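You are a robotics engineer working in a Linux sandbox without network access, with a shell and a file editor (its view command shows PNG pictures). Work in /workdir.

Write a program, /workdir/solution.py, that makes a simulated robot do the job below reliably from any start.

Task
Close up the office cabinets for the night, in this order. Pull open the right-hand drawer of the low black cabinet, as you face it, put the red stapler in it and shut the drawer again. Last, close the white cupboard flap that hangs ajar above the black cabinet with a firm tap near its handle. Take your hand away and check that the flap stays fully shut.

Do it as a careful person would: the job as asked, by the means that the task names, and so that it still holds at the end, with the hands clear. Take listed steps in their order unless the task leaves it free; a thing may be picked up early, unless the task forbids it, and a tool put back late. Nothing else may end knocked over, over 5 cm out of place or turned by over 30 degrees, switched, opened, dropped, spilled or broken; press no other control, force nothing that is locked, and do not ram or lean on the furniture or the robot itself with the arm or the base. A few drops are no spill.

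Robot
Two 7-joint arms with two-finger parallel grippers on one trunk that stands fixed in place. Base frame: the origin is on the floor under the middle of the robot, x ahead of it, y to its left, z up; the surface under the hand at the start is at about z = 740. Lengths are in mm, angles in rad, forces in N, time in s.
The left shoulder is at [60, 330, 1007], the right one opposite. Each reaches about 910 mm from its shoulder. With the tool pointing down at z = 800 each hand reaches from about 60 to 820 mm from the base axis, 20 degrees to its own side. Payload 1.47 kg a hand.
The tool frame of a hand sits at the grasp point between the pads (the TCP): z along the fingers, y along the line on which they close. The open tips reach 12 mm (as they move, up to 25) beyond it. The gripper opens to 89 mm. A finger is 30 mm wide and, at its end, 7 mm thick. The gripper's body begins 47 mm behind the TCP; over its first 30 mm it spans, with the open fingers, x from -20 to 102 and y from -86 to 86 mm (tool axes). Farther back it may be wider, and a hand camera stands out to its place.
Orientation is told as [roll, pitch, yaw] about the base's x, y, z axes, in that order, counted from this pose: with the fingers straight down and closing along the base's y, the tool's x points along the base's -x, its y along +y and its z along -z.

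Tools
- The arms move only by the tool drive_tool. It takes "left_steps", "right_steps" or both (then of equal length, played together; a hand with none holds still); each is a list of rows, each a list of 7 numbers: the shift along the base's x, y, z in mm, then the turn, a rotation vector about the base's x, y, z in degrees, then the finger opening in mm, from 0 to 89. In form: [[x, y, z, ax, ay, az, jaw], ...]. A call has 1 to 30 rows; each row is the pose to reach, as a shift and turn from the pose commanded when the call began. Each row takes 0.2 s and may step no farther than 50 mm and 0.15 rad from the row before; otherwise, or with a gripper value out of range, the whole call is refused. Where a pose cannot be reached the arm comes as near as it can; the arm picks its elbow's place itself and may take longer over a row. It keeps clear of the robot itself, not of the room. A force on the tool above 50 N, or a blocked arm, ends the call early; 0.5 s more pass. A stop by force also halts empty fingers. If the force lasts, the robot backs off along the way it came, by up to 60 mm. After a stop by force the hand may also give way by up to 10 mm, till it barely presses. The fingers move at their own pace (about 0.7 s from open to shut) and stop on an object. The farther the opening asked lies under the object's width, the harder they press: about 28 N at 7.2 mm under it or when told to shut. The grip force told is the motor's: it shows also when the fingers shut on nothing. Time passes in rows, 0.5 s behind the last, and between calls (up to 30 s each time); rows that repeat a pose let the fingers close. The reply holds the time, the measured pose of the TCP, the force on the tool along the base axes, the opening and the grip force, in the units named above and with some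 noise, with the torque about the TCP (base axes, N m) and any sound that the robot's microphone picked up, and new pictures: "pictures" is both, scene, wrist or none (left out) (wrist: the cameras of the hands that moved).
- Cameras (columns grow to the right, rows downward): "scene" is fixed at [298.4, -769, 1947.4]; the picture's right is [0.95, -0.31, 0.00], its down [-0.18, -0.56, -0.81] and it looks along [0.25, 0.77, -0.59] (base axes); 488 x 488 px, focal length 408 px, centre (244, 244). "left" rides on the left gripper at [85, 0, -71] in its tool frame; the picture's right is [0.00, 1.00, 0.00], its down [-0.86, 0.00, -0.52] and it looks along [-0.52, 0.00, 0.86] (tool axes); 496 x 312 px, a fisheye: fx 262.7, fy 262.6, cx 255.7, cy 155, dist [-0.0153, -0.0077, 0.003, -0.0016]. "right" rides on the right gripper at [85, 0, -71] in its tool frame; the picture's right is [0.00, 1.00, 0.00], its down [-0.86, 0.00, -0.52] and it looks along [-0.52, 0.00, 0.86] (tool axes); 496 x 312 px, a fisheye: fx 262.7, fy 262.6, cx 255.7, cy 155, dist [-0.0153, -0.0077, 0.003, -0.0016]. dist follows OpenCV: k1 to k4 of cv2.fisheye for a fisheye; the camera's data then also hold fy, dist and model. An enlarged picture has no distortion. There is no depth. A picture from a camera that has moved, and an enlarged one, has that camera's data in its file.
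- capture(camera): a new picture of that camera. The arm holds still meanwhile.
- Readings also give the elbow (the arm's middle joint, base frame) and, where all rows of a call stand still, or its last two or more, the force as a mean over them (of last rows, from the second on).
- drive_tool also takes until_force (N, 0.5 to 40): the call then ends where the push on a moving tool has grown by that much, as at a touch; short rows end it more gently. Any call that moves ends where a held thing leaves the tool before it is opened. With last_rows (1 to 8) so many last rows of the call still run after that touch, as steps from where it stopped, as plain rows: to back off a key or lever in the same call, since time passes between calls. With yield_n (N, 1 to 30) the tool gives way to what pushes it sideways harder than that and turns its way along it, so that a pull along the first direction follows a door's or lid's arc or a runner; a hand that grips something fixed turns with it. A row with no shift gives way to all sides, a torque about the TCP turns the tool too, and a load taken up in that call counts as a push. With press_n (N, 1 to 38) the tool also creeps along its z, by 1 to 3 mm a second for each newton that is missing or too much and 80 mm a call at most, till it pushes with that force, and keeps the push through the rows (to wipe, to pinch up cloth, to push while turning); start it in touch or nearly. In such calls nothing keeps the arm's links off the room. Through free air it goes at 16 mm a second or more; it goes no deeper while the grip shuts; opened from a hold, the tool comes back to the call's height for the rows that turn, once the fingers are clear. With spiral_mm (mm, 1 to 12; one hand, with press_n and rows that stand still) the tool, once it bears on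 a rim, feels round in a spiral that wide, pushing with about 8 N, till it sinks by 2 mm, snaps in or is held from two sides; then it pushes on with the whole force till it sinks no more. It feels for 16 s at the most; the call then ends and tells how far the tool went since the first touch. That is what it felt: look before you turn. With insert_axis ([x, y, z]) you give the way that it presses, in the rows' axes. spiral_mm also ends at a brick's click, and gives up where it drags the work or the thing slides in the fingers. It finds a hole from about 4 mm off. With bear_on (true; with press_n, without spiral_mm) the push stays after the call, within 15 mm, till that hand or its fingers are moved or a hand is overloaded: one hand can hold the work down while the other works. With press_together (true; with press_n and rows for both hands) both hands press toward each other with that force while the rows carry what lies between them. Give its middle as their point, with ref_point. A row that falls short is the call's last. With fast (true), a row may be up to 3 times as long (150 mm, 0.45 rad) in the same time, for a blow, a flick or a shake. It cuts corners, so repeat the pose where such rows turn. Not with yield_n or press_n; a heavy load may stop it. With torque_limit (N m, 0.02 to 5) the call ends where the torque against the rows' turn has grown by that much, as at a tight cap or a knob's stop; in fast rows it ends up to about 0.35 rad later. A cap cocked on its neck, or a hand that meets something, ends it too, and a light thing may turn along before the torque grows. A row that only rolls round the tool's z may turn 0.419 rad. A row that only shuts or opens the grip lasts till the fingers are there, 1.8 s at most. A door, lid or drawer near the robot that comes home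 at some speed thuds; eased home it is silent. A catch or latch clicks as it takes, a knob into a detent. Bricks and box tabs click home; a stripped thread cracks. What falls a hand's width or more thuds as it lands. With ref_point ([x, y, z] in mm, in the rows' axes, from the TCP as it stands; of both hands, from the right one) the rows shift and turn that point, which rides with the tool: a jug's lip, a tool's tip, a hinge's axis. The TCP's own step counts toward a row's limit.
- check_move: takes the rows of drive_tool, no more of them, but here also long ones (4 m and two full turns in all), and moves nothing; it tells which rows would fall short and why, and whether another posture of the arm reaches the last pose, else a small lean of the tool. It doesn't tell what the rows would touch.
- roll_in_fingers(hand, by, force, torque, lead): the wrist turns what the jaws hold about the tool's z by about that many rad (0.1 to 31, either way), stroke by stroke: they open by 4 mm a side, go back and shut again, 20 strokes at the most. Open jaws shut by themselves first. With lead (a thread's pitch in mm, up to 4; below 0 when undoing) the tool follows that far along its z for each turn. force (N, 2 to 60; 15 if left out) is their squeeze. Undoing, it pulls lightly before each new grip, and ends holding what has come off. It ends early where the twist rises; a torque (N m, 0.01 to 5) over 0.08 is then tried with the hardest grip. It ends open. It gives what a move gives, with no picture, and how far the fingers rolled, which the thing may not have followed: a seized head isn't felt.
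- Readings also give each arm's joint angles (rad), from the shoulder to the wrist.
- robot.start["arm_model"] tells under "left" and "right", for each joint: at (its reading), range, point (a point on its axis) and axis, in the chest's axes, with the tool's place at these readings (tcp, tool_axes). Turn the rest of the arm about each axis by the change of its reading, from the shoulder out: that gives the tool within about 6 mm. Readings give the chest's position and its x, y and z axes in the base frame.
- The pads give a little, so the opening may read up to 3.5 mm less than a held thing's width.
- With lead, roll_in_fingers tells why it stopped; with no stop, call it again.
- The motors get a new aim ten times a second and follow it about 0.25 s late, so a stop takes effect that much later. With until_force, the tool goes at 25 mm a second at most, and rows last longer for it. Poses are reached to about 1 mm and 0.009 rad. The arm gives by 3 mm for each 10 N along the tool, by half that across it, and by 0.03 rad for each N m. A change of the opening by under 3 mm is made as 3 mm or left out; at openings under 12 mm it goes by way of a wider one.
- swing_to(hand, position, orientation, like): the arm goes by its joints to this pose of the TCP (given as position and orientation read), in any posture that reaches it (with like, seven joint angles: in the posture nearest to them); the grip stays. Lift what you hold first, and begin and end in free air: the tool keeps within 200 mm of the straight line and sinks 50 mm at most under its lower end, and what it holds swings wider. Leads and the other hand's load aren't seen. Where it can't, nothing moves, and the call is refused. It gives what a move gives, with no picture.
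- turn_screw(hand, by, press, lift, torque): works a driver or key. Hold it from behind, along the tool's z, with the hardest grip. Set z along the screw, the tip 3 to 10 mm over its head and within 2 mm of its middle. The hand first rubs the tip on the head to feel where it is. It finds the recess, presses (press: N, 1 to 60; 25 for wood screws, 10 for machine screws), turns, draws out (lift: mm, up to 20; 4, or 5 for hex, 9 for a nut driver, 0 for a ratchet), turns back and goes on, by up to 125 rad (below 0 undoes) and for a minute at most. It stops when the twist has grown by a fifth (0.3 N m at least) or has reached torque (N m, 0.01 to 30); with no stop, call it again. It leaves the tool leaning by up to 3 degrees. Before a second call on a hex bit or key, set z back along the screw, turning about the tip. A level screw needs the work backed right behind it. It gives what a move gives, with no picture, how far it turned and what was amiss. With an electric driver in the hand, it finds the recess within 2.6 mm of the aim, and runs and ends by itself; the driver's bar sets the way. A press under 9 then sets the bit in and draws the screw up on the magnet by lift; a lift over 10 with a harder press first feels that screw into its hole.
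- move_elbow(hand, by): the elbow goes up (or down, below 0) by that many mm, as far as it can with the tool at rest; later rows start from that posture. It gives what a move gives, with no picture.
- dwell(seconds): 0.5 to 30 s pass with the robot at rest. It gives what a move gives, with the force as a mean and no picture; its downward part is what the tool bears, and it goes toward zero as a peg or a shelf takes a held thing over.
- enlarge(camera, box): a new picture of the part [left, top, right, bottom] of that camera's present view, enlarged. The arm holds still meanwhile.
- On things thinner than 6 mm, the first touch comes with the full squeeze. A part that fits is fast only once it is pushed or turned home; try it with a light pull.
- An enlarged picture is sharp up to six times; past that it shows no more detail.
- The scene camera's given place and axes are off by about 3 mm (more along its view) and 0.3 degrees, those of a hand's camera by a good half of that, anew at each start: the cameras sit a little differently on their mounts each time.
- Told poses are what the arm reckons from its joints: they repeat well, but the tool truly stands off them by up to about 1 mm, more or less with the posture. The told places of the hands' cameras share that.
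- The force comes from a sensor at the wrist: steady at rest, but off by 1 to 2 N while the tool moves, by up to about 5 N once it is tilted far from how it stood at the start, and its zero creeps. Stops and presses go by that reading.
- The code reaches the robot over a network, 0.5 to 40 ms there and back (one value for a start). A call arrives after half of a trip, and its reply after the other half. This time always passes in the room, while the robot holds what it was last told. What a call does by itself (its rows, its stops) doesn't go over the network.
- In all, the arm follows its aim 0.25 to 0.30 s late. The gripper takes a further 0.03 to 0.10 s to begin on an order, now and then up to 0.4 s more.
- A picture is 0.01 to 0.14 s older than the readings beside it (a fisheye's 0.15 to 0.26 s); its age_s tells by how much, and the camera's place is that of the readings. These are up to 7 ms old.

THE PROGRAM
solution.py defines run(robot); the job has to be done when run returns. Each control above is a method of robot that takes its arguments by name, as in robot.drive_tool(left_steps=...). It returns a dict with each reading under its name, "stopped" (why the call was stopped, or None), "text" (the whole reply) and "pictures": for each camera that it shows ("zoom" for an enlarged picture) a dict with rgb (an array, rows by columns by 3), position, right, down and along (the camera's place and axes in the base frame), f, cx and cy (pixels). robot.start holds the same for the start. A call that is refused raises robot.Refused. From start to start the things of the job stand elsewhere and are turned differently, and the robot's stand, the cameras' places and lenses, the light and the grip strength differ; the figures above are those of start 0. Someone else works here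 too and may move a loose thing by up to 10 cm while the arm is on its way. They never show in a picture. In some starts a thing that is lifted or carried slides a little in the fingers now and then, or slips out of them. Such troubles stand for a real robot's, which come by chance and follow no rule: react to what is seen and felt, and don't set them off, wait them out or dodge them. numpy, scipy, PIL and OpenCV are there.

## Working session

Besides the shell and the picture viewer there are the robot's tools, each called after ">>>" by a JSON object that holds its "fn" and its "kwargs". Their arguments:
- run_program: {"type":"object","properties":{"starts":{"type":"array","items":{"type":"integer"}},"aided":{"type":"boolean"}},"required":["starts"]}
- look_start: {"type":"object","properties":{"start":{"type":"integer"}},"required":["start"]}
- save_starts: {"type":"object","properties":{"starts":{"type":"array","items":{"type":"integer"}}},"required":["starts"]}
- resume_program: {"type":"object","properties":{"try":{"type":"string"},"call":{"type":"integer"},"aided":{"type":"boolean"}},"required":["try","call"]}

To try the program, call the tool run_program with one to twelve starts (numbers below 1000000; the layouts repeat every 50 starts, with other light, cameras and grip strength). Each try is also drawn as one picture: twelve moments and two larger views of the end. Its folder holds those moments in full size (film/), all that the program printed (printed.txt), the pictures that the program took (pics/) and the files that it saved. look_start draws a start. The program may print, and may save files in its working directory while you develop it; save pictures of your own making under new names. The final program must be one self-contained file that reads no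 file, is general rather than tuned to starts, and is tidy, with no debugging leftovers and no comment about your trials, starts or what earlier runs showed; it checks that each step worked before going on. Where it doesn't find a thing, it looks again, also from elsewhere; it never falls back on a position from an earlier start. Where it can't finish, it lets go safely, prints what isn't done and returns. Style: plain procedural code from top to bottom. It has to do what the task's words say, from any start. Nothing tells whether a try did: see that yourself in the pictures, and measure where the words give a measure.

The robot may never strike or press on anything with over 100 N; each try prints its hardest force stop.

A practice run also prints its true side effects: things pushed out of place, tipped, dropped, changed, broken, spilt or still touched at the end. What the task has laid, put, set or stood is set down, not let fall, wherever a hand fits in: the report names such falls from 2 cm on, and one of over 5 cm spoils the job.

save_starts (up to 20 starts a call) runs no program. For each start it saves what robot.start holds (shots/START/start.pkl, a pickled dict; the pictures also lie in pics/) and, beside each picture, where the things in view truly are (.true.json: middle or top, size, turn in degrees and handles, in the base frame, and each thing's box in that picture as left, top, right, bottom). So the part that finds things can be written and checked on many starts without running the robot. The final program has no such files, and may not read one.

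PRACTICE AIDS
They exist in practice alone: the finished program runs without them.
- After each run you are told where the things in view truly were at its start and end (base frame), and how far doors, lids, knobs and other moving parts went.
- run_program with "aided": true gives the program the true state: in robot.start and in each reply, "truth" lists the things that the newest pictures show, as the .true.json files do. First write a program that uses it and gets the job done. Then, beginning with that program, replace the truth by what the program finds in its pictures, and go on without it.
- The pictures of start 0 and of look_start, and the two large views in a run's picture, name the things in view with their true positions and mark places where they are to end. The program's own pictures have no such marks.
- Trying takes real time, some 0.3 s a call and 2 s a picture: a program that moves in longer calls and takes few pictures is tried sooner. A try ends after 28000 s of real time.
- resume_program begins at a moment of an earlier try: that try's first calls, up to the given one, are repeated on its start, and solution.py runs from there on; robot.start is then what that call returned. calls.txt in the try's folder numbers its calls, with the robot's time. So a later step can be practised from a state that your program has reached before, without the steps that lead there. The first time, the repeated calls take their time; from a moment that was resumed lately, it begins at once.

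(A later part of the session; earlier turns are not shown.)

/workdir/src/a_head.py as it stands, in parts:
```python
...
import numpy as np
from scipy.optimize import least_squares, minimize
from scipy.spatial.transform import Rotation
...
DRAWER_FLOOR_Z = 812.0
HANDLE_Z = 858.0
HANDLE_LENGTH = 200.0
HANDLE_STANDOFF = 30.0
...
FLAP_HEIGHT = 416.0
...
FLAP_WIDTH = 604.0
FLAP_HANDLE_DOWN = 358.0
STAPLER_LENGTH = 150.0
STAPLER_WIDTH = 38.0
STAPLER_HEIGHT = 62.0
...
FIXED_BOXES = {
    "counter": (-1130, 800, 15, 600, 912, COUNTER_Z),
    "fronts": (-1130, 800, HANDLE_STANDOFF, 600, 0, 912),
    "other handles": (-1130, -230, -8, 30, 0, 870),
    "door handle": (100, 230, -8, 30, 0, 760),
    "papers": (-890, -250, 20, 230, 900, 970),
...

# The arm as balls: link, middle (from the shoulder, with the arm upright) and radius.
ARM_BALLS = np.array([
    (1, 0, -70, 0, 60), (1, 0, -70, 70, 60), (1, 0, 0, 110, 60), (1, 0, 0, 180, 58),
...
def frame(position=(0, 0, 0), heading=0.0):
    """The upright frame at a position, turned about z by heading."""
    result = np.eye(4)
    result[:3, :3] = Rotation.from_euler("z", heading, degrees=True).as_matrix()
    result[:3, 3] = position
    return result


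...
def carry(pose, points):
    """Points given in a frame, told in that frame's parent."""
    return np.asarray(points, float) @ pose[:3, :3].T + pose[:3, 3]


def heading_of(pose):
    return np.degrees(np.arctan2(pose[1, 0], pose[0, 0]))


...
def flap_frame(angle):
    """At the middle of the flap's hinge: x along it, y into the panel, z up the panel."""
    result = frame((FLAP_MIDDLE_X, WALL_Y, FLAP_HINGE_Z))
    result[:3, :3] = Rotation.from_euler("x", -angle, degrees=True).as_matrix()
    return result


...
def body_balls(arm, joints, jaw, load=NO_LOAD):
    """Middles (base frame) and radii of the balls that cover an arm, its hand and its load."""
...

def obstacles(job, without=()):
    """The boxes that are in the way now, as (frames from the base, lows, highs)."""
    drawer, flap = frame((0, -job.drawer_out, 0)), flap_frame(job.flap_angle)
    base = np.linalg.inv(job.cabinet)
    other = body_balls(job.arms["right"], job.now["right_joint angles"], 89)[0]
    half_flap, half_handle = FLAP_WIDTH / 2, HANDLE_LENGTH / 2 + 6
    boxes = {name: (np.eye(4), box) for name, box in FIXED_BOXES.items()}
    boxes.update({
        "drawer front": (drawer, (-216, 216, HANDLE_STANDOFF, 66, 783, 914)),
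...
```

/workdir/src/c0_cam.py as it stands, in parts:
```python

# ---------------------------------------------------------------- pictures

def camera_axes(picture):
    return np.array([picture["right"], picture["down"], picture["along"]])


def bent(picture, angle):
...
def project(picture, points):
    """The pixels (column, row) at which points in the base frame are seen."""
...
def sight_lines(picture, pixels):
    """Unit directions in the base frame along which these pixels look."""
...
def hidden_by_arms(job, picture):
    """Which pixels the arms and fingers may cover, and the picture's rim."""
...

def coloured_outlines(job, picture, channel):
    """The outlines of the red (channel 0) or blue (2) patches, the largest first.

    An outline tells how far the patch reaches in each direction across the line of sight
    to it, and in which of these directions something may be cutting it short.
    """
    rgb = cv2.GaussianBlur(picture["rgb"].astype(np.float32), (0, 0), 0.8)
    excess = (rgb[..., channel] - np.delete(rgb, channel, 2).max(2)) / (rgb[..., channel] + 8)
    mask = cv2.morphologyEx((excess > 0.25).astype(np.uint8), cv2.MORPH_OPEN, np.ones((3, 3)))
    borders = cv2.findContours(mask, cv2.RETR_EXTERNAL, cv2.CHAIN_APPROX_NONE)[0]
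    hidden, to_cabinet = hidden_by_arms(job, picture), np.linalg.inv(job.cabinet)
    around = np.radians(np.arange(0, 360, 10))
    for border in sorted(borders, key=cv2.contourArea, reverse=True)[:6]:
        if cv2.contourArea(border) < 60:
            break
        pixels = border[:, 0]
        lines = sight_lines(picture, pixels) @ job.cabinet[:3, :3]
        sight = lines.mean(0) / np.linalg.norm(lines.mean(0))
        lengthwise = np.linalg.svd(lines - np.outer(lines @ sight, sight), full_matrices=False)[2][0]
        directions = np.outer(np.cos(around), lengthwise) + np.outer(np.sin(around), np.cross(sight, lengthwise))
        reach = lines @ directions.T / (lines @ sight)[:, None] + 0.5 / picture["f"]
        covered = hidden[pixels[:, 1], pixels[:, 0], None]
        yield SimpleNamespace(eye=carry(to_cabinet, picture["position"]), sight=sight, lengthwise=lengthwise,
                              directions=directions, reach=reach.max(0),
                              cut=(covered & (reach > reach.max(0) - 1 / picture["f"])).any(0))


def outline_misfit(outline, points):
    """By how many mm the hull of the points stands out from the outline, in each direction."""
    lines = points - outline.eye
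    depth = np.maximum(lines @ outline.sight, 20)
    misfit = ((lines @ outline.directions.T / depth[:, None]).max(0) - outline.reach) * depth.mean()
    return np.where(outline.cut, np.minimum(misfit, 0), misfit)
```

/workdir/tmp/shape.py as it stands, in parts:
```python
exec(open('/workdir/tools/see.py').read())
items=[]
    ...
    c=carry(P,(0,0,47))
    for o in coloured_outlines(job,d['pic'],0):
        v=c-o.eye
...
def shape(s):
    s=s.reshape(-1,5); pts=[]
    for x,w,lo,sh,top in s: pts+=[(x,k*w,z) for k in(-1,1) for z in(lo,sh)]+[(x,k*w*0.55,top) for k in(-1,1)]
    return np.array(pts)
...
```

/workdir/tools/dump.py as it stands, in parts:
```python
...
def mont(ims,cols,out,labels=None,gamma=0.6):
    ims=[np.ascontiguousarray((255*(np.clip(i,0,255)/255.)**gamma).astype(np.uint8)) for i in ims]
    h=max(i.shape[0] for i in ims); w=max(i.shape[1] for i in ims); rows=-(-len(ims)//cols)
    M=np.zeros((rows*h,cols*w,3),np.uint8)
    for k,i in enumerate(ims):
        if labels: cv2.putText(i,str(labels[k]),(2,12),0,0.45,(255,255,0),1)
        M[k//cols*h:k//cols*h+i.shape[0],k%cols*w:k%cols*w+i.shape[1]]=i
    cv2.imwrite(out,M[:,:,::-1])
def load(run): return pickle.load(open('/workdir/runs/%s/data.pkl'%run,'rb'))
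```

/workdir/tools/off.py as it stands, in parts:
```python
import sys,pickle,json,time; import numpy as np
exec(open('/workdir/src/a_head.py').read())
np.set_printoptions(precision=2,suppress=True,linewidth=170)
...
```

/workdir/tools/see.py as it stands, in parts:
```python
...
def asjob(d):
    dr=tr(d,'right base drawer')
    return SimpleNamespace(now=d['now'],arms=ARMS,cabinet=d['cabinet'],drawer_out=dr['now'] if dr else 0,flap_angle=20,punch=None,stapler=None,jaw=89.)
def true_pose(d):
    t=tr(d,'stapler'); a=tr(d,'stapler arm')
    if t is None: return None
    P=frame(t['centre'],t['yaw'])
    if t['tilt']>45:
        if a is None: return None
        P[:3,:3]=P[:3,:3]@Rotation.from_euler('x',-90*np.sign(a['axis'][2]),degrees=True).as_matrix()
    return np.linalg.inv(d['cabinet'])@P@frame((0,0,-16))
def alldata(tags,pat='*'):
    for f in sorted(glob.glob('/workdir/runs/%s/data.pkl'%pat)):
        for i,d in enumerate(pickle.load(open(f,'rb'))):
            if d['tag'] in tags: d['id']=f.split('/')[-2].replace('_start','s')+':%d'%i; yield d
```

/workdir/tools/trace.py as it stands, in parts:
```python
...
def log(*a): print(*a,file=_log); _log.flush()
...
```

```bash
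cd /workdir && cat >> tmp/shape.py <<'E'
for (i,P,o),q in zip(items,Q):
    if i.startswith(('015s15','015s5','014s18','014s3','014s2:')): print(i,'dist %.0f'%np.linalg.norm(P[:3,3]-o.eye),P[:3,3].round(),q[1].round(1),'rms %.1f'%q[2],o.cut.sum(),outline_misfit(o,carry(q[0],shape(s)))[[0,9,18,27]].round(1))
ims=[]
for k in ('014s2:5','014s3:4','014s18:3'):
    d=load(k.split(':')[0].replace('s','_start'))[int(k.split(':')[1])]; im=d['pic']['rgb'].copy()
    for u in project(d['pic'],carry(d['cabinet']@true_pose(d),shape(s))).round().astype(int): im[np.clip(u[1],0,311),u[0]]=(0,255,0)
    ims.append(im)
mont(ims,3,'tmp/m.png')
E
OMP_NUM_THREADS=1 python3 tmp/shape.py | tail -n +15
```

```text
014s18:1 dist 466 [  2. 183. 955.] [-0.2  6.3 -2.5] rms 2.6 0 [-3.8 -2.  -3.  -1.4]
014s18:2 dist 619 [  2. 183. 955.] [-1.6  5.7 -3.5] rms 1.3 0 [-1.1  2.6 -1.3  0.8]
014s18:3 dist 467 [  2. 183. 955.] [-0.2  0.1 -2. ] rms 2.7 0 [-3.6 -2.9 -3.6 -0.8]
014s18:4 dist 235 [  2. 183. 955.] [ 0.6  1.1 -0.8] rms 1.8 0 [-1.1 -0.2 -2.   0.7]
014s18:5 dist 497 [   0. -106.  812.] [-4.6  5.2  4.1] rms 2.7 0 [ 1.1 -1.4 -4.5 -0.4]
014s2:1 dist 464 [ 10. 177. 955.] [ 3.8 -1.4  0.9] rms 1.8 0 [-1.1  0.6 -2.3 -0.4]
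014s2:2 dist 614 [ 10. 177. 955.] [ 5.8 -2.1  1.3] rms 1.7 0 [-3.3  0.7 -3.   1.1]
014s2:3 dist 464 [ 10. 177. 955.] [ 6.5  0.9 -0.4] rms 2.1 0 [-2.4 -0.1 -2.7 -0.4]
014s2:4 dist 234 [ 10. 177. 955.] [ 3.  -1.6  0.8] rms 0.9 0 [-0.6  0.6 -1.3 -0.1]
014s2:5 dist 498 [   1. -105.  812.] [-16.8   6.7   6.6] rms 14.0 0 [18.  -0.1 14.9 -2.7]
014s3:1 dist 447 [ 55. 126. 955.] [-0.5  0.4 -1.6] rms 1.7 0 [-2.2 -0.1 -2.7  0.5]
014s3:2 dist 584 [ 55. 126. 955.] [-2.  -2.8 -2.1] rms 1.4 0 [ 0.5 -1.7 -1.   0.4]
014s3:3 dist 448 [ 55. 126. 955.] [ 4.3 -4.7 -2.4] rms 2.2 0 [-2.7 -0.9 -3.6 -0.8]
014s3:4 dist 230 [ 55. 126. 955.] [ 1.3 -1.5 -1. ] rms 4.1 0 [-5.8 -1.  -5.4 -0.6]
014s3:5 dist 497 [  -1. -106.  812.] [-5.1  0.9  0.7] rms 1.7 0 [-3.4 -1.4 -2.7 -2.3]
015s15:1 dist 465 [ 54. 158. 955.] [ 0.6 -2.4 -1.2] rms 1.4 0 [-0.9 -1.2 -2.6  0.4]
015s15:2 dist 609 [ 54. 158. 955.] [ 1.9 -6.3  0.5] rms 1.2 0 [ 0.  -2.9 -0.7 -0.4]
015s15:3 dist 466 [ 54. 158. 955.] [ 0.2  0.8 -0.5] rms 1.7 0 [-1.8 -2.3 -2.5 -0.2]
015s15:4 dist 231 [ 54. 158. 955.] [ 0.2 -1.9 -0.1] rms 1.3 0 [-2.1  0.1 -0.8 -0.4]
015s15:6 dist 443 [  6. 144. 955.] [1.9 1.8 0.4] rms 2.4 0 [-4.1  0.3 -3.9 -0.8]
015s15:7 dist 232 [  6. 144. 955.] [ 2.  -1.9  0.3] rms 1.5 0 [-1.2 -0.2 -1.5  0. ]
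015s15:8 dist 184 [  6. 144. 955.] [ 2.1 -1.3  0.6] rms 1.1 0 [-0.5  0.2 -0.6  0.1]
015s15:11 dist 397 [ 12.  84. 974.] [-1.3 -1.6 -0.5] rms 1.2 0 [-1.2 -0.4 -2.  -1.7]
015s15:12 dist 212 [ 12.  84. 974.] [0.3 0.3 0.4] rms 0.5 0 [0.7 0.2 0.  0.1]
015s15:13 dist 163 [ 12.  84. 974.] [ 1.3 -0.7  0.6] rms 0.5 0 [0.8 0.7 0.2 0.6]
015s15:16 dist 402 [  8.  95. 974.] [-1.5 -0.4 -0.5] rms 1.2 0 [-0.3 -0.4 -1.5 -1.5]
015s15:17 dist 213 [  8.  95. 974.] [-0.9  1.3  0.9] rms 0.7 0 [ 0.6 -0.1  0.4 -0.4]
015s15:18 dist 165 [  8.  95. 974.] [ 1.2 -0.4  0.9] rms 0.5 0 [ 0.2 -0.3 -0.1 -0. ]
015s15:21 dist 479 [ -8. -77. 831.] [-1.3 -0.5 -0.7] rms 1.0 0 [-1.7 -0.4 -2.4 -0.8]
015s5:1 dist 435 [  1. 133. 955.] [-1.5  1.2  1.4] rms 0.9 0 [-0.3  0.6 -0.3 -0.5]
015s5:2 dist 578 [  1. 133. 955.] [0.3 1.7 1. ] rms 1.2 0 [ 1.   2.4 -1.1 -0.9]
015s5:3 dist 435 [  1. 133. 955.] [-0.5  3.7  1.8] rms 0.9 0 [ 0.1  1.7 -0.3 -1.5]
015s5:4 dist 231 [  1. 133. 955.] [-0.8  0.8  0.1] rms 1.0 0 [-0.2  0.4 -1.2 -0.6]
015s5:5 dist 181 [  1. 133. 955.] [-0.1  0.4  0.1] rms 0.9 0 [-0.1  1.2 -1.  -0.3]
015s5:8 dist 484 [ 11. -62. 831.] [0.6 2.6 1.6] rms 2.3 0 [1.7 2.  1.2 3.7]
```

View /workdir/tmp/m.png

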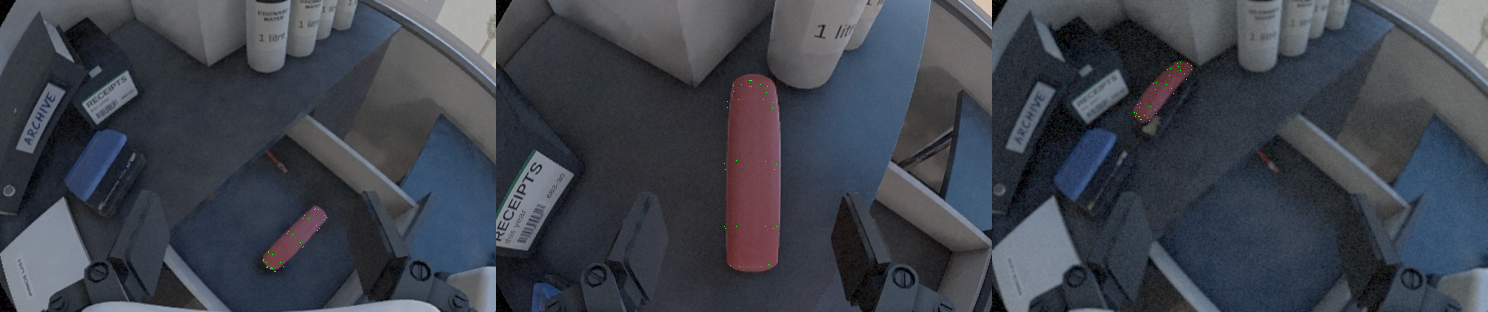

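```bash
cd /workdir && python3 - <<'E'
p='/workdir/src/c0_cam.py'; s=open(p).read()
a=s.index('def coloured_outlines'); b=s.index('def outline_misfit')
s=s[:a]+'''def coloured_patches(picture, channel):
    """The border pixels of the red (channel 0) or blue (2) patches, the strongest first."""
    rgb = cv2.GaussianBlur(picture["rgb"].astype(np.float32), (0, 0), 0.9)
    excess = rgb[..., channel] - np.delete(rgb, channel, 2).max(2)
    cores, count = ndimage.label(ndimage.binary_opening(excess > 0.22 * (rgb[..., channel] + 12), iterations=2))
    weights = ndimage.sum(excess, cores, np.arange(1, count + 1))
    for label in np.argsort(-weights)[:6] + 1:
        core = cores == label
        level = np.percentile(excess[core], 70)
        patches = ndimage.label(ndimage.binary_opening(excess > 0.45 * level, np.ones((3, 3))))[0]
        patch = patches == patches[core].max()
        if 80 < patch.sum() < patch.size / 3:
            yield np.argwhere(patch & ~ndimage.binary_erosion(patch))[:, ::-1]


def outline_of(job, picture, pixels, hidden):
    """How far a patch reaches in each direction across the line of sight to it.

    Directions in which something hidden may be cutting the patch short are marked as cut.
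    """
    lines = sight_lines(picture, pixels) @ job.cabinet[:3, :3]
    sight = lines.mean(0) / np.linalg.norm(lines.mean(0))
    lengthwise = np.linalg.svd(lines - np.outer(lines @ sight, sight), full_matrices=False)[2][0]
    around = np.radians(np.arange(0, 360, 10))
    directions = np.outer(np.cos(around), lengthwise) + np.outer(np.sin(around), np.cross(sight, lengthwise))
    reach = lines @ directions.T / (lines @ sight)[:, None]
    outermost = reach > reach.max(0) - 1 / picture["f"]
    return SimpleNamespace(eye=carry(np.linalg.inv(job.cabinet), picture["position"]), sight=sight,
                           lengthwise=lengthwise, directions=directions, reach=reach.max(0),
                           cut=outermost[hidden[pixels[:, 1], pixels[:, 0]]].any(0))


'''+s[b:]
open(p,'w').write(s)
p='/workdir/src/a_head.py'; s=open(p).read()
s=s.replace("from scipy.optimize","from scipy import ndimage\nfrom scipy.optimize"); open(p,'w').write(s)
p='/workdir/tools/see.py'; s=open(p).read()
s+='''def coloured_outlines(job,pic,c):
    h=hidden_by_arms(job,pic)
    return [outline_of(job,pic,px,h) for px in coloured_patches(pic,c)]
'''; open(p,'w').write(s)
E
sed -i 's/s0=np.array.*/s0=np.array([(-73,8,50,57,60),(-66,14,48,56,61),(-45,17,45,55,61),(0,18,40,52,58),(43,17,32,45,50),(68,14,30,38,43)],float).ravel()/' tmp/shape.py
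OMP_NUM_THREADS=1 python3 tmp/shape.py
```

```text
109 8
0 1.4739356745564207 [-0.12  0.06  0.5 ] [3.63 2.74 1.04]
1 1.4294947915765839 [-0.23 -0.17  0.48] [3.68 2.78 1.06]
2 1.4151295754271922 [-0.29 -0.33  0.49] [3.69 2.81 1.09]
3 1.4085500193043683 [-0.34 -0.44  0.5 ] [3.7  2.84 1.12]
4 1.404038639547952 [-0.37 -0.53  0.51] [3.7  2.87 1.14]
5 1.400933244561272 [-0.41 -0.61  0.51] [3.7  2.9  1.16]
[[-58.2   7.8  51.6  57.9  59.1]
 [-66.3   7.   48.   55.1  55.9]
 [-60.5  14.4  48.7  55.1  57.9]
 [ -2.5  17.1  41.   52.3  57.3]
 [ 43.8  16.9  34.7  44.4  49.4]
 [ 68.2  13.5  31.2  38.8  42. ]]
[(np.float64(1.9), '015s29:8'), (np.float64(2.4), '015s5:8'), (np.float64(3.8), '014s3:4'), (np.float64(3.8), '014s4:5'), (np.float64(11.3), '015s13:8'), (np.float64(12.0), '014s5:5'), (np.float64(14.0), '014s13:5'), (np.float64(15.7), '014s14:5')]
014s18:1 dist 466 [  2. 183. 955.] [-0.7  5.4 -1.4] rms 1.4 0 [-1.  -1.1 -1.3 -1.3]
014s18:2 dist 619 [  2. 183. 955.] [-0.8  5.8 -1.4] rms 1.0 0 [-0.8  2.2 -0.3  0.4]
014s18:3 dist 467 [  2. 183. 955.] [-0.1  0.  -0.9] rms 1.4 0 [-0.6 -1.4 -1.5 -0.5]
014s18:4 dist 235 [  2. 183. 955.] [ 0.7  0.6 -0.7] rms 1.7 0 [-1.8 -0.2 -3.   0.1]
014s18:5 dist 497 [   0. -106.  812.] [-2.4  3.3  1.8] rms 1.1 0 [-0.6 -1.  -3.2 -0.4]
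014s2:1 dist 464 [ 10. 177. 955.] [ 4.3 -2.2  1. ] rms 0.8 0 [-0.6  0.3 -0.4 -0.4]
014s2:2 dist 614 [ 10. 177. 955.] [ 7.  -2.   3.4] rms 0.9 0 [-1.3  0.8 -1.1  0. ]
014s2:3 dist 464 [ 10. 177. 955.] [ 7.1 -0.   0.2] rms 1.2 0 [-1.5 -0.1 -1.5 -0.4]
014s2:4 dist 234 [ 10. 177. 955.] [ 3.4 -1.9  0.5] rms 0.9 0 [-1.3  0.2 -1.7  0.2]
014s2:5 dist 498 [   1. -105.  812.] [1.  2.7 0.1] rms 1.2 0 [ 0.6  0.4 -0.7 -0.1]
014s3:1 dist 447 [ 55. 126. 955.] [-1.2  0.  -0.6] rms 0.8 0 [-1.   0.2 -0.8  0.3]
014s3:2 dist 584 [ 55. 126. 955.] [-1.4 -1.9 -0.6] rms 0.6 0 [ 0.7 -0.1 -0.6  0.4]
014s3:3 dist 448 [ 55. 126. 955.] [ 4.1 -4.7 -1.3] rms 1.1 0 [-2.  -0.6 -1.4  0.2]
014s3:4 dist 230 [ 55. 126. 955.] [ 0.9 -1.7 -0.7] rms 3.8 0 [-5.6 -0.8 -5.6 -0.9]
014s3:5 dist 497 [  -1. -106.  812.] [-3.9 -0.1  0.4] rms 0.8 0 [-2.7  0.2 -1.7 -0.6]
015s15:1 dist 465 [ 54. 158. 955.] [ 0.6 -2.  -0.2] rms 0.7 0 [-0.7  0.   0.5  0. ]
015s15:2 dist 609 [ 54. 158. 955.] [ 2.5 -6.2  1.8] rms 0.9 0 [ 0.1 -1.   1.1  0.1]
015s15:3 dist 466 [ 54. 158. 955.] [-0.2  1.4  0.1] rms 0.8 0 [-1.3 -0.1 -0.7  0.1]
015s15:4 dist 231 [ 54. 158. 955.] [-0.1 -2.2 -0.1] rms 0.9 0 [-2.1  0.3 -1.1  0.1]
015s15:6 dist 443 [  6. 144. 955.] [1.5 0.8 0.6] rms 1.1 0 [-2.5  0.5 -1.1 -0.5]
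015s15:7 dist 232 [  6. 144. 955.] [ 2.  -2.3  0.2] rms 1.3 0 [-2.1 -0.1 -1.9 -0.2]
015s15:8 dist 184 [  6. 144. 955.] [ 2.5 -1.7  0.6] rms 0.9 0 [-1.1 -0.5 -1.5 -1. ]
015s15:11 dist 397 [ 12.  84. 974.] [-0.3 -0.3 -0.4] rms 0.9 0 [-0.3 -1.1 -0.9 -0.2]
015s15:12 dist 212 [ 12.  84. 974.] [-0.1  0.3 -0.1] rms 0.5 0 [ 0.9  0.6  0.1 -0.2]
015s15:13 dist 163 [ 12.  84. 974.] [ 0.9 -0.7  0.1] rms 0.5 0 [0.4 0.4 0.1 0.1]
015s15:16 dist 402 [  8.  95. 974.] [ 0.1  1.  -0.5] rms 0.9 0 [ 0.1 -0.3 -0.9 -0.1]
015s15:17 dist 213 [  8.  95. 974.] [-1.3  1.4  0.3] rms 0.5 0 [ 0.8 -0.3  0.3 -0.5]
015s15:18 dist 165 [  8.  95. 974.] [ 0.7 -0.3  0.3] rms 0.4 0 [-0.1  0.4 -0.4 -0.1]
015s15:21 dist 479 [ -8. -77. 831.] [-1.4 -0.6 -0.3] rms 1.1 0 [-0.6 -1.4 -0.6 -0.3]
015s5:1 dist 435 [  1. 133. 955.] [-0.5  0.5  1.3] rms 0.7 0 [-1.3 -0.2 -0.4 -0.2]
015s5:2 dist 578 [  1. 133. 955.] [ 1.5 -0.2  1.6] rms 1.0 0 [-0.7  1.2 -1.7 -0.1]
015s5:3 dist 435 [  1. 133. 955.] [0.4 2.6 1.2] rms 0.8 0 [-1.2  0.8 -0.8 -0.9]
015s5:4 dist 231 [  1. 133. 955.] [ 0.4  0.  -0. ] rms 1.0 0 [-1.3  0.3 -1.9 -0.2]
015s5:5 dist 181 [  1. 133. 955.] [ 1.  -0.3  0.2] rms 0.8 0 [-0.9  0.6 -1.8  0.3]
015s5:8 dist 484 [ 11. -62. 831.] [2.4 1.2 0.8] rms 2.4 0 [1.  2.1 1.3 2.2]
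```

```bash
cd /workdir && cat > tmp/t3.py <<'E'
exec(open('/workdir/tools/see.py').read())
ims=[]
for k in ('015s13:8','014s5:5','014s14:5'):
    d=load(k.split(':')[0].replace('s','_start'))[int(k.split(':')[1])]; im=d['pic']['rgb'].copy()
    u=project(d['pic'],carry(d['cabinet']@true_pose(d),[(x,0,52-x*.12) for x in range(-60,61,20)]+[(0,50,0),(0,-50,0)])).round().astype(int)
    g=cv2.GaussianBlur(im,(0,0),1); print([g[v,u_].tolist() for u_,v in u])
    c=u[3]; box=lambda i:cv2.resize(i[c[1]-60:c[1]+50,c[0]-70:c[0]+70],None,fx=3,fy=3,interpolation=0)
    ims.append(box(im))
    for px in coloured_patches(d['pic'],0): im[px[:,1],px[:,0]]=(0,255,0)
    ims.append(box(im))
mont(ims[::2]+ims[1::2],3,'tmp/m.png')
E
python3 tmp/t3.py
```

```text
[[58, 25, 28], [68, 28, 33], [65, 28, 37], [69, 34, 46], [68, 35, 50], [69, 38, 55], [63, 34, 52], [12, 13, 18], [14, 18, 22]]
[[56, 22, 27], [54, 20, 28], [57, 25, 34], [56, 27, 38], [58, 31, 45], [53, 29, 44], [56, 30, 46], [13, 19, 30], [9, 15, 26]]
[[64, 26, 32], [64, 29, 36], [64, 31, 41], [66, 36, 50], [66, 38, 55], [65, 38, 56], [64, 36, 54], [15, 22, 33], [14, 21, 32]]
```

View /workdir/tmp/m.png

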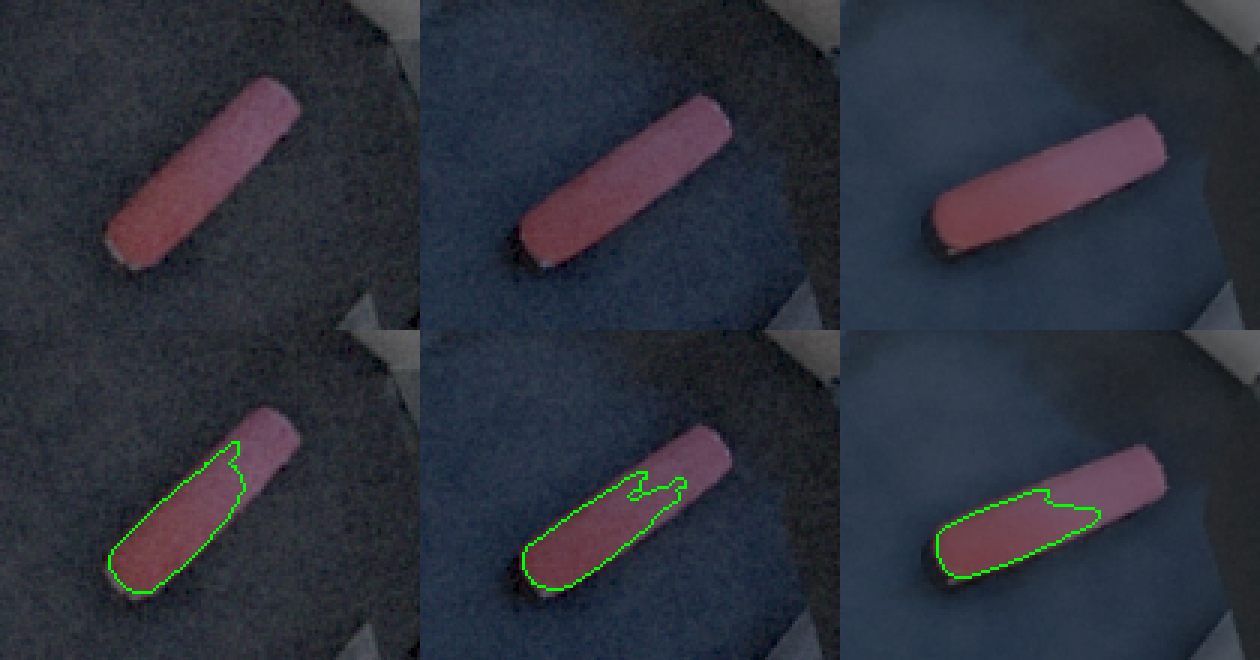

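```bash
cd /workdir && python3 - <<'E'
p='/workdir/src/c0_cam.py'; s=open(p).read()
s=s.replace('''def coloured_patches(picture, channel):
    """The border pixels of the red (channel 0) or blue (2) patches, the strongest first."""''','''def coloured_patches(picture, colour):
    """The border pixels of the patches of a colour (weights of red, green, blue), strongest first."""''')
s=s.replace("excess = rgb[..., channel] - np.delete(rgb, channel, 2).max(2)","excess = rgb @ colour").replace("0.22 * (rgb[..., channel] + 12)","0.25 * (rgb.max(2) + 12)")
s=s.replace('''# ---------------------------------------------------------------- pictures
''','''# ---------------------------------------------------------------- pictures

RED = np.array([1.0, -1.0, 0.0])
BLUE = np.array([0.0, -1.2, 1.0])

''')
open(p,'w').write(s)
E
sed -i "s/coloured_outlines(job,d\['pic'\],0)/coloured_outlines(job,d['pic'],RED)/" tmp/shape.py
OMP_NUM_THREADS=1 python3 tmp/shape.py | grep -v "^015s\|^014s2"
```

```text
109 8
0 0.8592168887026345 [ 0.89 -0.37  0.29] [1.81 2.46 0.72]
1 0.8192403213546509 [ 0.81 -0.55  0.27] [1.84 2.48 0.72]
2 0.6962119189526785 [ 0.76 -0.66  0.27] [1.85 2.51 0.74]
3 0.6831808307944691 [ 0.73 -0.72  0.27] [1.85 2.52 0.75]
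4 0.6788032653324259 [ 0.72 -0.76  0.28] [1.85 2.53 0.76]
5 0.6731113091774104 [ 0.68 -0.82  0.27] [1.86 2.53 0.77]
[[-57.5  14.   50.5  56.2  58.9]
 [-66.9   6.4  47.7  55.1  55.6]
 [-61.6  14.9  48.8  53.3  57.8]
 [ -1.   17.6  40.1  51.9  57.4]
 [ 67.1  15.   31.   39.3  42.8]
 [ 70.8   6.6  32.1  40.6  40.2]]
[(np.float64(1.1), '014s18:3'), (np.float64(1.1), '014s7:5'), (np.float64(1.1), '015s9:2'), (np.float64(1.2), '014s9:2'), (np.float64(1.3), '014s18:4'), (np.float64(1.4), '015s7:6'), (np.float64(1.6), '015s5:8'), (np.float64(3.4), '014s3:4')]
014s18:1 dist 466 [  2. 183. 955.] [-0.7  5.7 -0.9] rms 1.1 0 [-0.6 -1.  -1.5 -1.7]
014s18:2 dist 619 [  2. 183. 955.] [-0.9  4.6 -1.4] rms 0.7 0 [-0.4  0.5 -0.7 -0.4]
014s18:3 dist 467 [  2. 183. 955.] [-0.6  0.2 -0.9] rms 1.1 0 [-0.3 -1.2 -1.9 -0.9]
014s18:4 dist 235 [  2. 183. 955.] [ 0.4  0.5 -0.8] rms 1.3 0 [-1.6  0.  -1.5 -0.2]
014s18:5 dist 497 [   0. -106.  812.] [-0.8  2.7  1.1] rms 1.0 0 [-2.  -1.  -2.  -0.9]
014s3:1 dist 447 [ 55. 126. 955.] [-1.1  0.1 -0.3] rms 0.6 0 [-0.7  0.4 -0.9 -0.8]
014s3:2 dist 584 [ 55. 126. 955.] [-1.4 -1.8 -0. ] rms 0.5 0 [ 0.3 -0.4 -0.7  0. ]
014s3:3 dist 448 [ 55. 126. 955.] [ 4.4 -4.5 -1.1] rms 0.9 0 [-1.4 -0.2 -1.3 -0.9]
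014s3:4 dist 230 [ 55. 126. 955.] [ 1.5 -1.7 -0.7] rms 3.4 0 [-3.3 -0.7 -4.8 -0.8]
014s3:5 dist 497 [  -1. -106.  812.] [-2.6 -0.1  0.1] rms 0.8 0 [-1.5  0.  -1.6 -0.3]
```

```bash
cd /workdir && cat > tmp/t3.py <<'E'
exec(open('/workdir/tools/see.py').read())
S=[d for d in alldata(('scene',),'014*') if d['id'].split(':')[0][4:] in('2','4','13','14','25','18')]
mont([d['pic']['rgb'] for d in S],3,'tmp/m.png',[d['id'] for d in S])
for d in S: print(d['id'],carry(np.linalg.inv(d['cabinet']),d['pic']['position']).round(),d['pic']['f'])
E
python3 tmp/t3.py
```

```text
014s13:0 [ 464. -991. 2111.] 516.3
014s14:0 [ 542.   64. 2184.] 492.7
014s18:0 [  545. -1068.  2102.] 546.7
014s2:0 [ -21. -678. 2221.] 408.5
014s25:0 [  65. -757. 2128.] 433.0
014s4:0 [   96. -1059.  2334.] 575.3
```

View /workdir/tmp/m.png

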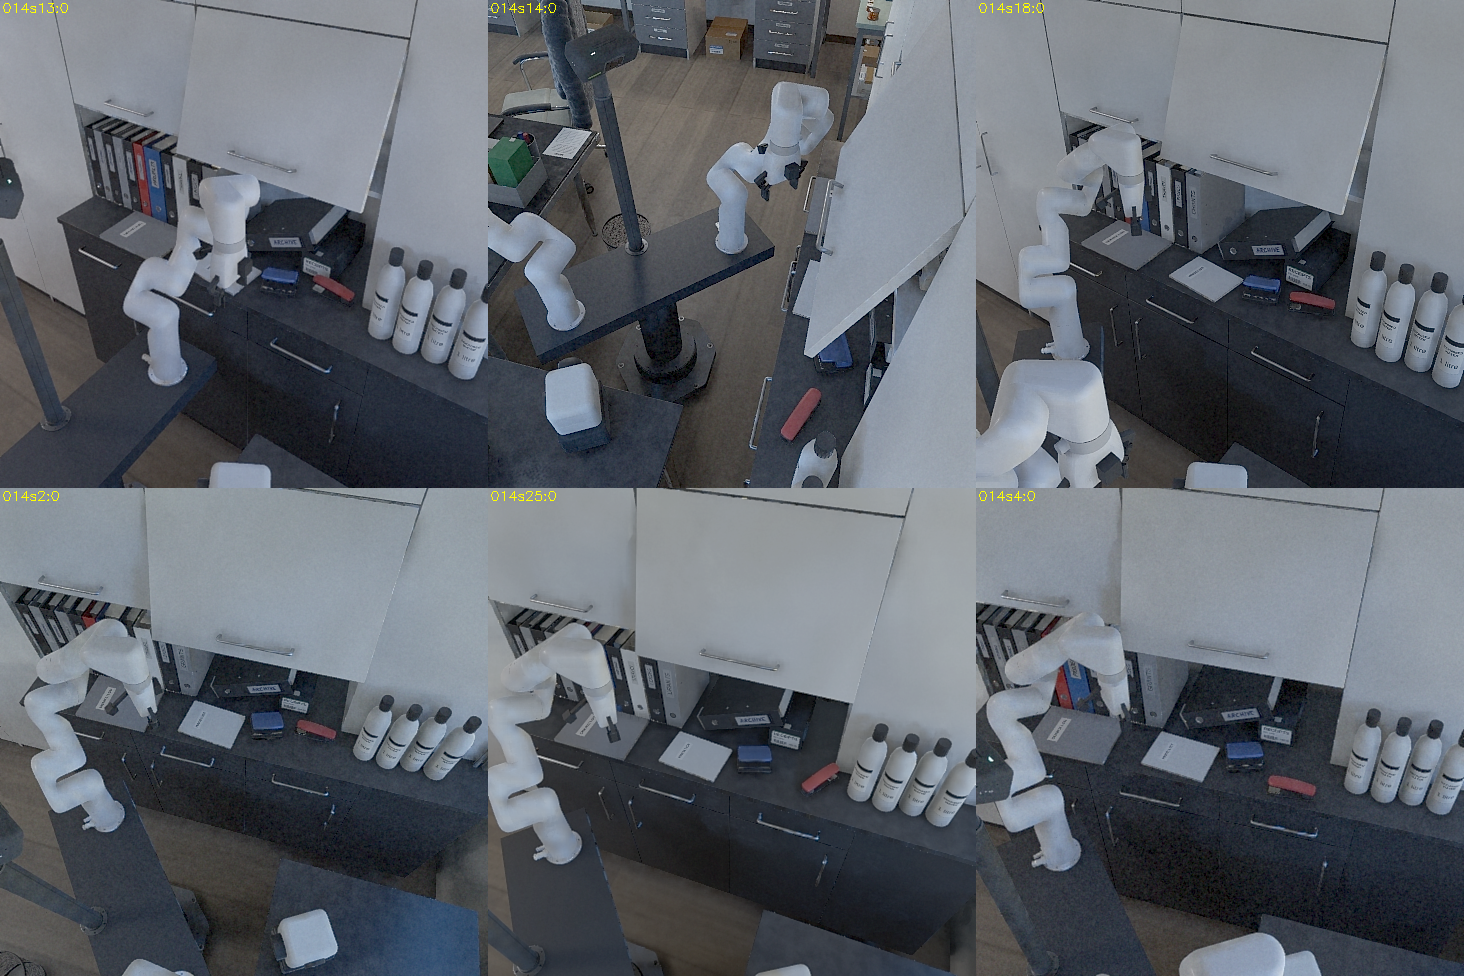

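```bash
cd /workdir && cat > src/c1_cab.py <<'E'


# ---------------------------------------------------------------- finding the cabinet

SHADES = {"counter": 0.2, "fronts": 0.0, "binders": 0.35, "archive": 0.15, "cupboards": 1.0, "flap": 1.0,
          "wall": 1.0, "tall cupboard": 0.9, "bottles": 0.85, "side table": 0.15}
OTHER_SHADE = 0.4


def log_brightness(picture, blur):
    return np.log(cv2.GaussianBlur(picture["rgb"].mean(2).astype(np.float32), (0, 0), blur) + 6)


def shade_samples(job, picture, spacing):
    """The eye, and a grid of sight lines past the arms with the standardised brightness on each."""
    free = np.argwhere(~hidden_by_arms(job, picture)[spacing // 2::spacing, spacing // 2::spacing])
    rows, columns = (free * spacing + spacing // 2).T
    brightness = log_brightness(picture, spacing / 4)[rows, columns]
    return (picture["position"], sight_lines(picture, np.c_[columns, rows]),
            (brightness - brightness.mean()) / brightness.std())


def likeness(boxes, samples, places, heading):
    """For each place of the cabinet, how well its dark and white parts match the pictures."""
    frames, lows, highs = boxes
    turn, total = frame(heading=heading)[:3, :3], 0.0
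    for eye, lines, brightness in samples:
        nearest, shades = np.inf, OTHER_SHADE
        for to_box, low, high, shade in zip(frames, lows, highs, SHADES.values()):
            eyes = carry(to_box, (eye - places) @ turn).T[:, :, None].astype(np.float32)
            inverse = (1 / (to_box[:3, :3] @ turn.T @ lines.T + 1e-9))[:, None].astype(np.float32)
            first, second = ((np.float32(side)[:, None, None] - eyes) * inverse for side in (low, high))
            enter, leave = np.minimum(first, second).max(0), np.maximum(first, second).min(0)
            hit = (0 < enter) & (enter < leave) & (enter < nearest)
            nearest, shades = np.where(hit, enter, nearest), np.where(hit, np.float32(shade), shades)
        total = total + shades @ brightness / len(brightness) / (shades.std(1) + 0.1)
    return total / len(samples)


def rough_cabinet(job, pictures):
    """The cabinet's frame to a few cm, from the room's dark and white parts in the pictures."""
    room = room_boxes(job)
    frames, sizes = (np.array(part, float) for part in zip(*[room[name] for name in SHADES]))
    boxes = np.linalg.inv(frames), sizes[:, 0::2], sizes[:, 1::2]
    coarse, fine = ([shade_samples(job, picture, spacing) for picture in pictures] for spacing in (28, 12))
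    stands = np.array(list(product(range(-900, 301, 75), range(-800, -300, 70), [0])))
    guesses = []
    for heading in range(-100, 101, 8):
        places = carry(frame(heading=heading), -stands)
        scores = likeness(boxes, coarse, places, heading)
        guesses.append((scores.max(), places[scores.argmax()], heading))
    nudges = np.array(list(product((-1, 0, 1), (-1, 0, 1), [0])))
    results = []
    for _, place, heading in sorted(guesses, key=lambda guess: -guess[0])[:3]:
        for size in (40, 30, 20, 20, 10, 10, 5):
            headings = heading + np.array([-size, 0, size]) / 10
            scores = np.array([likeness(boxes, fine, place + size * nudges, turn) for turn in headings])
            turn, nudge = np.unravel_index(scores.argmax(), scores.shape)
            place, heading = place + size * nudges[nudge], headings[turn]
        results.append((scores.max(), frame(place, heading)))
    return max(results, key=lambda result: result[0])
E
python3 - <<'E'
p='/workdir/src/a_head.py'; s=open(p).read()
a=s.index('def obstacles'); b=s.index('def gap')
s=s[:a]+'''def room_boxes(job):
    """The furniture and the things on it as they are now: name, (frame, box in that frame)."""
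    drawer, flap = frame((0, -job.drawer_out, 0)), flap_frame(job.flap_angle)
    half_flap, half_handle = FLAP_WIDTH / 2, HANDLE_LENGTH / 2 + 6
    boxes = {name: (np.eye(4), box) for name, box in FIXED_BOXES.items()}
    boxes.update({
        "drawer front": (drawer, (-216, 216, HANDLE_STANDOFF, 66, 783, 914)),
        "drawer handle": (drawer, (-half_handle, half_handle, -6, 30, HANDLE_Z - 6, HANDLE_Z + 6)),
        "drawer left": (drawer, (-210, -180, 50, 500, 783, 900)),
        "drawer right": (drawer, (180, 210, 50, 500, 783, 900)),
        "drawer floor": (drawer, (-210, 210, 50, 500, 783, DRAWER_FLOOR_Z)),
        "flap": (flap, (-half_flap, half_flap, 0, 20, -FLAP_HEIGHT, 0)),
        "flap handle": (flap, (-half_handle, half_handle, -38, 0,
                               -FLAP_HANDLE_DOWN - 7, -FLAP_HANDLE_DOWN + 7)),
        "colour meter": (frame((105, -496, 740), -60), (-70, 70, -92, 92, 0, 232)),
    })
    if job.punch is not None:
        boxes["punch"] = (job.punch, (-60, 60, -55, 55, 0, 55))
        boxes["punch lever"] = (job.punch, (-58, 58, -48, 5, 0, 82))
    if job.stapler is not None:
        x, y = STAPLER_LENGTH / 2, STAPLER_WIDTH / 2
        boxes["stapler"] = (job.stapler, (-x, x, -y, y, 0, STAPLER_HEIGHT))
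    return boxes


def obstacles(job, without=()):
    """The boxes that are in the left arm's way now, as (frames from the base, lows, highs)."""
    other = body_balls(job.arms["right"], job.now["right_joint angles"], 89)[0]
    own = [*ROBOT_BOXES, np.ravel([other.min(0) - 60, other.max(0) + 60], "F")]
    boxes = [(job.cabinet @ place, box) for name, (place, box) in room_boxes(job).items() if name not in without]
    frames, sizes = (np.array(part, float) for part in zip(*boxes, *[(np.eye(4), box) for box in own]))
    return np.linalg.inv(frames), sizes[:, 0::2], sizes[:, 1::2]


'''+s[b:]
s=s.replace('''
# The arm as balls''','''# The robot's own plate, mast and head, in the base frame.
ROBOT_BOXES = [(-170, 150, -460, 460, 0, 745), (-145, -65, -40, 40, 0, 1500), (-190, 30, -130, 130, 1450, 1750)]

# The arm as balls''')
open(p,'w').write(s)
E
cat > tmp/t4.py <<'E'
import os; os.environ['SRC']='a_head b_move c0_cam c1_cab'
exec(open('/workdir/tools/see.py').read())
import json
from multiprocessing import Pool
def startdata(k):
    s=pickle.load(open('/workdir/shots/%d/start.pkl'%k,'rb')); T=json.load(open('/workdir/shots/%d/pics/000_scene.true.json'%k))['things']
    dr=[t for t in T if t['name']=='right base drawer'][0]; n=np.array(dr['axis']); o=np.array(dr['handles'][0])
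    return s,frame((o[0],o[1],0),np.degrees(np.arctan2(n[0],-n[1])))
def one(k):
    s,C=startdata(k); job=SimpleNamespace(now=s,arms=ARMS,drawer_out=0,flap_angle=20,punch=None,stapler=None); out=[]
    for cams in(('scene','left','right'),('scene',),('left','right')):
        t=time.time(); sc,F=rough_cabinet(job,[s['pictures'][c] for c in cams]); E=np.linalg.inv(C)@F
        out.append('%.2f %5.0f %5.0f %5.1f (%.0fs)'%(sc,E[0,3],E[1,3],heading_of(E),time.time()-t))
    return k,out
if __name__=='__main__':
    with Pool(2) as P:
        for k,o in P.imap(one,range(30)): print(k,' | '.join(o))
E
OMP_NUM_THREADS=1 OPENBLAS_NUM_THREADS=1 python3 tmp/t4.py
```

```text
0 0.39  -143    -3  -2.5 (1s) | 0.74     9     1   1.0 (0s) | 0.36  -175  -421 -64.0 (0s)
1 0.40  -151   -13  -4.0 (1s) | 0.73   -11     9  -4.5 (0s) | 0.39  -172  -397 -67.0 (0s)
2 0.39  -130     4  -3.0 (1s) | 0.71    13     5  -1.0 (0s) | 0.35  -221  -206 -63.5 (0s)
3 0.41  -150   -11  -4.0 (1s) | 0.76    -2     6   0.0 (0s) | 0.34  -233  -502 -60.5 (0s)
4 0.37  -149    -0  -1.5 (1s) | 0.71     8     3   0.0 (0s) | 0.32  -227  -189 -64.0 (0s)
5 0.40  -591   114  -7.0 (1s) | 0.68    -0     2  -0.5 (0s) | 0.36  -489   184 -18.5 (0s)
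6 0.38  -135    -3  -2.5 (1s) | 0.71    17    -2   0.0 (0s) | 0.34  -132  -354 -61.5 (0s)
7 0.39  -149   -13  -4.0 (1s) | 0.72   -30    49  -6.5 (0s) | 0.34  -233  -502 -60.5 (0s)
8 0.39  -144     0  -3.5 (1s) | 0.71     3     5  -0.5 (0s) | 0.35  -166  -412 -63.5 (0s)
9 0.39  -150    -3  -3.5 (1s) | 0.72   -31    31  -6.0 (0s) | 0.35  -214  -206 -64.5 (0s)
10 0.39  -146     0  -3.0 (1s) | 0.74     6    21   2.5 (0s) | 0.35  -148  -395 -62.5 (0s)
11 0.38  -153   -11  -3.0 (1s) | 0.71     7   -24   3.5 (0s) | 0.35  -176  -416 -63.0 (0s)
12 0.40  -139    -1  -2.0 (0s) | 0.74    23   -19   6.5 (0s) | 0.35  -217  -209 -64.5 (0s)
13 0.44  -514   159 -15.0 (1s) | 0.72     9    17   1.0 (0s) | 0.36  -482   311 -15.0 (0s)
14 0.32  -641   -26  -2.5 (0s) | 0.55     2     2  -1.0 (0s) | 0.36  -212  -480 -66.0 (0s)
15 0.40  -116    -3  -2.5 (1s) | 0.74    -2     4  -0.5 (0s) | 0.36  -225  -195 -64.0 (0s)
16 0.40  -157    -3  -4.0 (1s) | 0.72   -36     2  -5.0 (0s) | 0.35  -221  -213 -63.0 (0s)
17 0.43  -484   164 -18.5 (1s) | 0.71   -10    22   0.5 (0s) | 0.36  -464   174 -20.0 (0s)
18 0.39  -145    -3  -2.5 (1s) | 0.74     3     5   2.0 (0s) | 0.37  -212  -480 -66.0 (0s)
19 0.39  -143    -3  -2.5 (1s) | 0.74    -1     5   0.0 (0s) | 0.35  -148  -374 -62.0 (0s)
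20 0.37  -156    -0  -2.5 (1s) | 0.70   -22    52 -10.0 (0s) | 0.33  -162  -388 -61.5 (0s)
21 0.40  -157    -6  -4.5 (1s) | 0.73   -23    27  -3.5 (0s) | 0.37  -151  -361 -65.5 (0s)
22 0.39  -154   -15  -4.0 (0s) | 0.71    -4     2  -2.0 (0s) | 0.33  -237  -498 -60.5 (0s)
23 0.39  -139     0  -3.5 (1s) | 0.72   -22    16  -2.5 (0s) | 0.35  -176  -423 -64.0 (0s)
24 0.43  -460   226 -19.5 (1s) | 0.71    -8    25   1.5 (0s) | 0.35  -634   275  -5.0 (0s)
25 0.41  -151   -13  -4.0 (0s) | 0.75   -13     1  -1.5 (0s) | 0.37  -179  -375 -67.5 (0s)
26 0.42  -515   151 -17.0 (1s) | 0.71    -6     2   0.5 (0s) | 0.36  -526   154 -16.0 (0s)
27 0.37  -146     0  -3.0 (0s) | 0.70     2    14  -4.0 (0s) | 0.35  -161  -409 -63.0 (0s)
28 0.37  -149    -0  -3.0 (1s) | 0.71   -14    23  -4.0 (0s) | 0.34  -162  -402 -62.0 (0s)
29 0.42  -542   276 -10.5 (1s) | 0.70     4    13  -0.5 (0s) | 0.36  -497   341 -14.0 (0s)
```

```bash
cd /workdir && cat > tmp/t5.py <<'E'
import os; os.environ['SRC']='a_head b_move c0_cam c1_cab'
exec(open('/workdir/tools/see.py').read())
def render(job,pic):
    room=room_boxes(job); H,W=pic['rgb'].shape[:2]
    L=sight_lines(pic,np.dstack(np.meshgrid(np.arange(W),np.arange(H)))).reshape(-1,3); near=np.full(len(L),np.inf); idx=np.zeros(len(L),int)
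    for k,n in enumerate(SHADES):
        F,b=room[n]; T=np.linalg.inv(job.cabinet@F); e=carry(T,pic['position']); inv=1/(L@T[:3,:3].T+1e-9)
        a,c=(np.array(b[0::2])-e)*inv,(np.array(b[1::2])-e)*inv; en,le=np.minimum(a,c).max(1),np.maximum(a,c).min(1); h=(0<en)&(en<le)&(en<near); near[h]=en[h]; idx[h]=k+1
    return idx.reshape(H,W)
S=[d for d in alldata(('scene',),'014*') if d['id'].split(':')[0][4:] in('13','14','25')]
ims=[]
for d in S:
    idx=render(asjob(d),d['pic']); im=d['pic']['rgb'].copy(); e=(idx!=np.roll(idx,1,0))|(idx!=np.roll(idx,1,1)); im[e]=(0,160,0); ims.append(im)
mont(ims,3,'tmp/m.png')
acc={}
for d in alldata(('scene',)):
    job=asjob(d); idx=render(job,d['pic']); h=hidden_by_arms(job,d['pic']); b=log_brightness(d['pic'],1.5); lo,hi=np.median(b[(idx==2)&~h]) if ((idx==2)&~h).sum()>500 else np.nan,np.median(b[(idx==6)&~h])
    for k,n in enumerate(['other']+list(SHADES)):
        m=(idx==k)&~h
        if m.sum()>300: acc.setdefault(n,[]).append(((b[m].mean()-lo)/(hi-lo),b[m].std()/(hi-lo)))
for n,v in acc.items(): print(n,np.nanmean(v,0),np.nanstd(v,0)[0].round(2))
E
python3 tmp/t5.py
```

```text
other [0.36 0.18] 0.06
counter [0.27 0.26] 0.04
fronts [0.02 0.24] 0.02
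binders [0.46 0.25] 0.05
archive [0.17 0.33] 0.08
cupboards [0.96 0.08] 0.01
flap [1.   0.05] 0.0
wall [1.02 0.06] 0.01
tall cupboard [0.82 0.23] 0.15
bottles [0.79 0.25] 0.02
side table [0.4 0.3] 0.07
```

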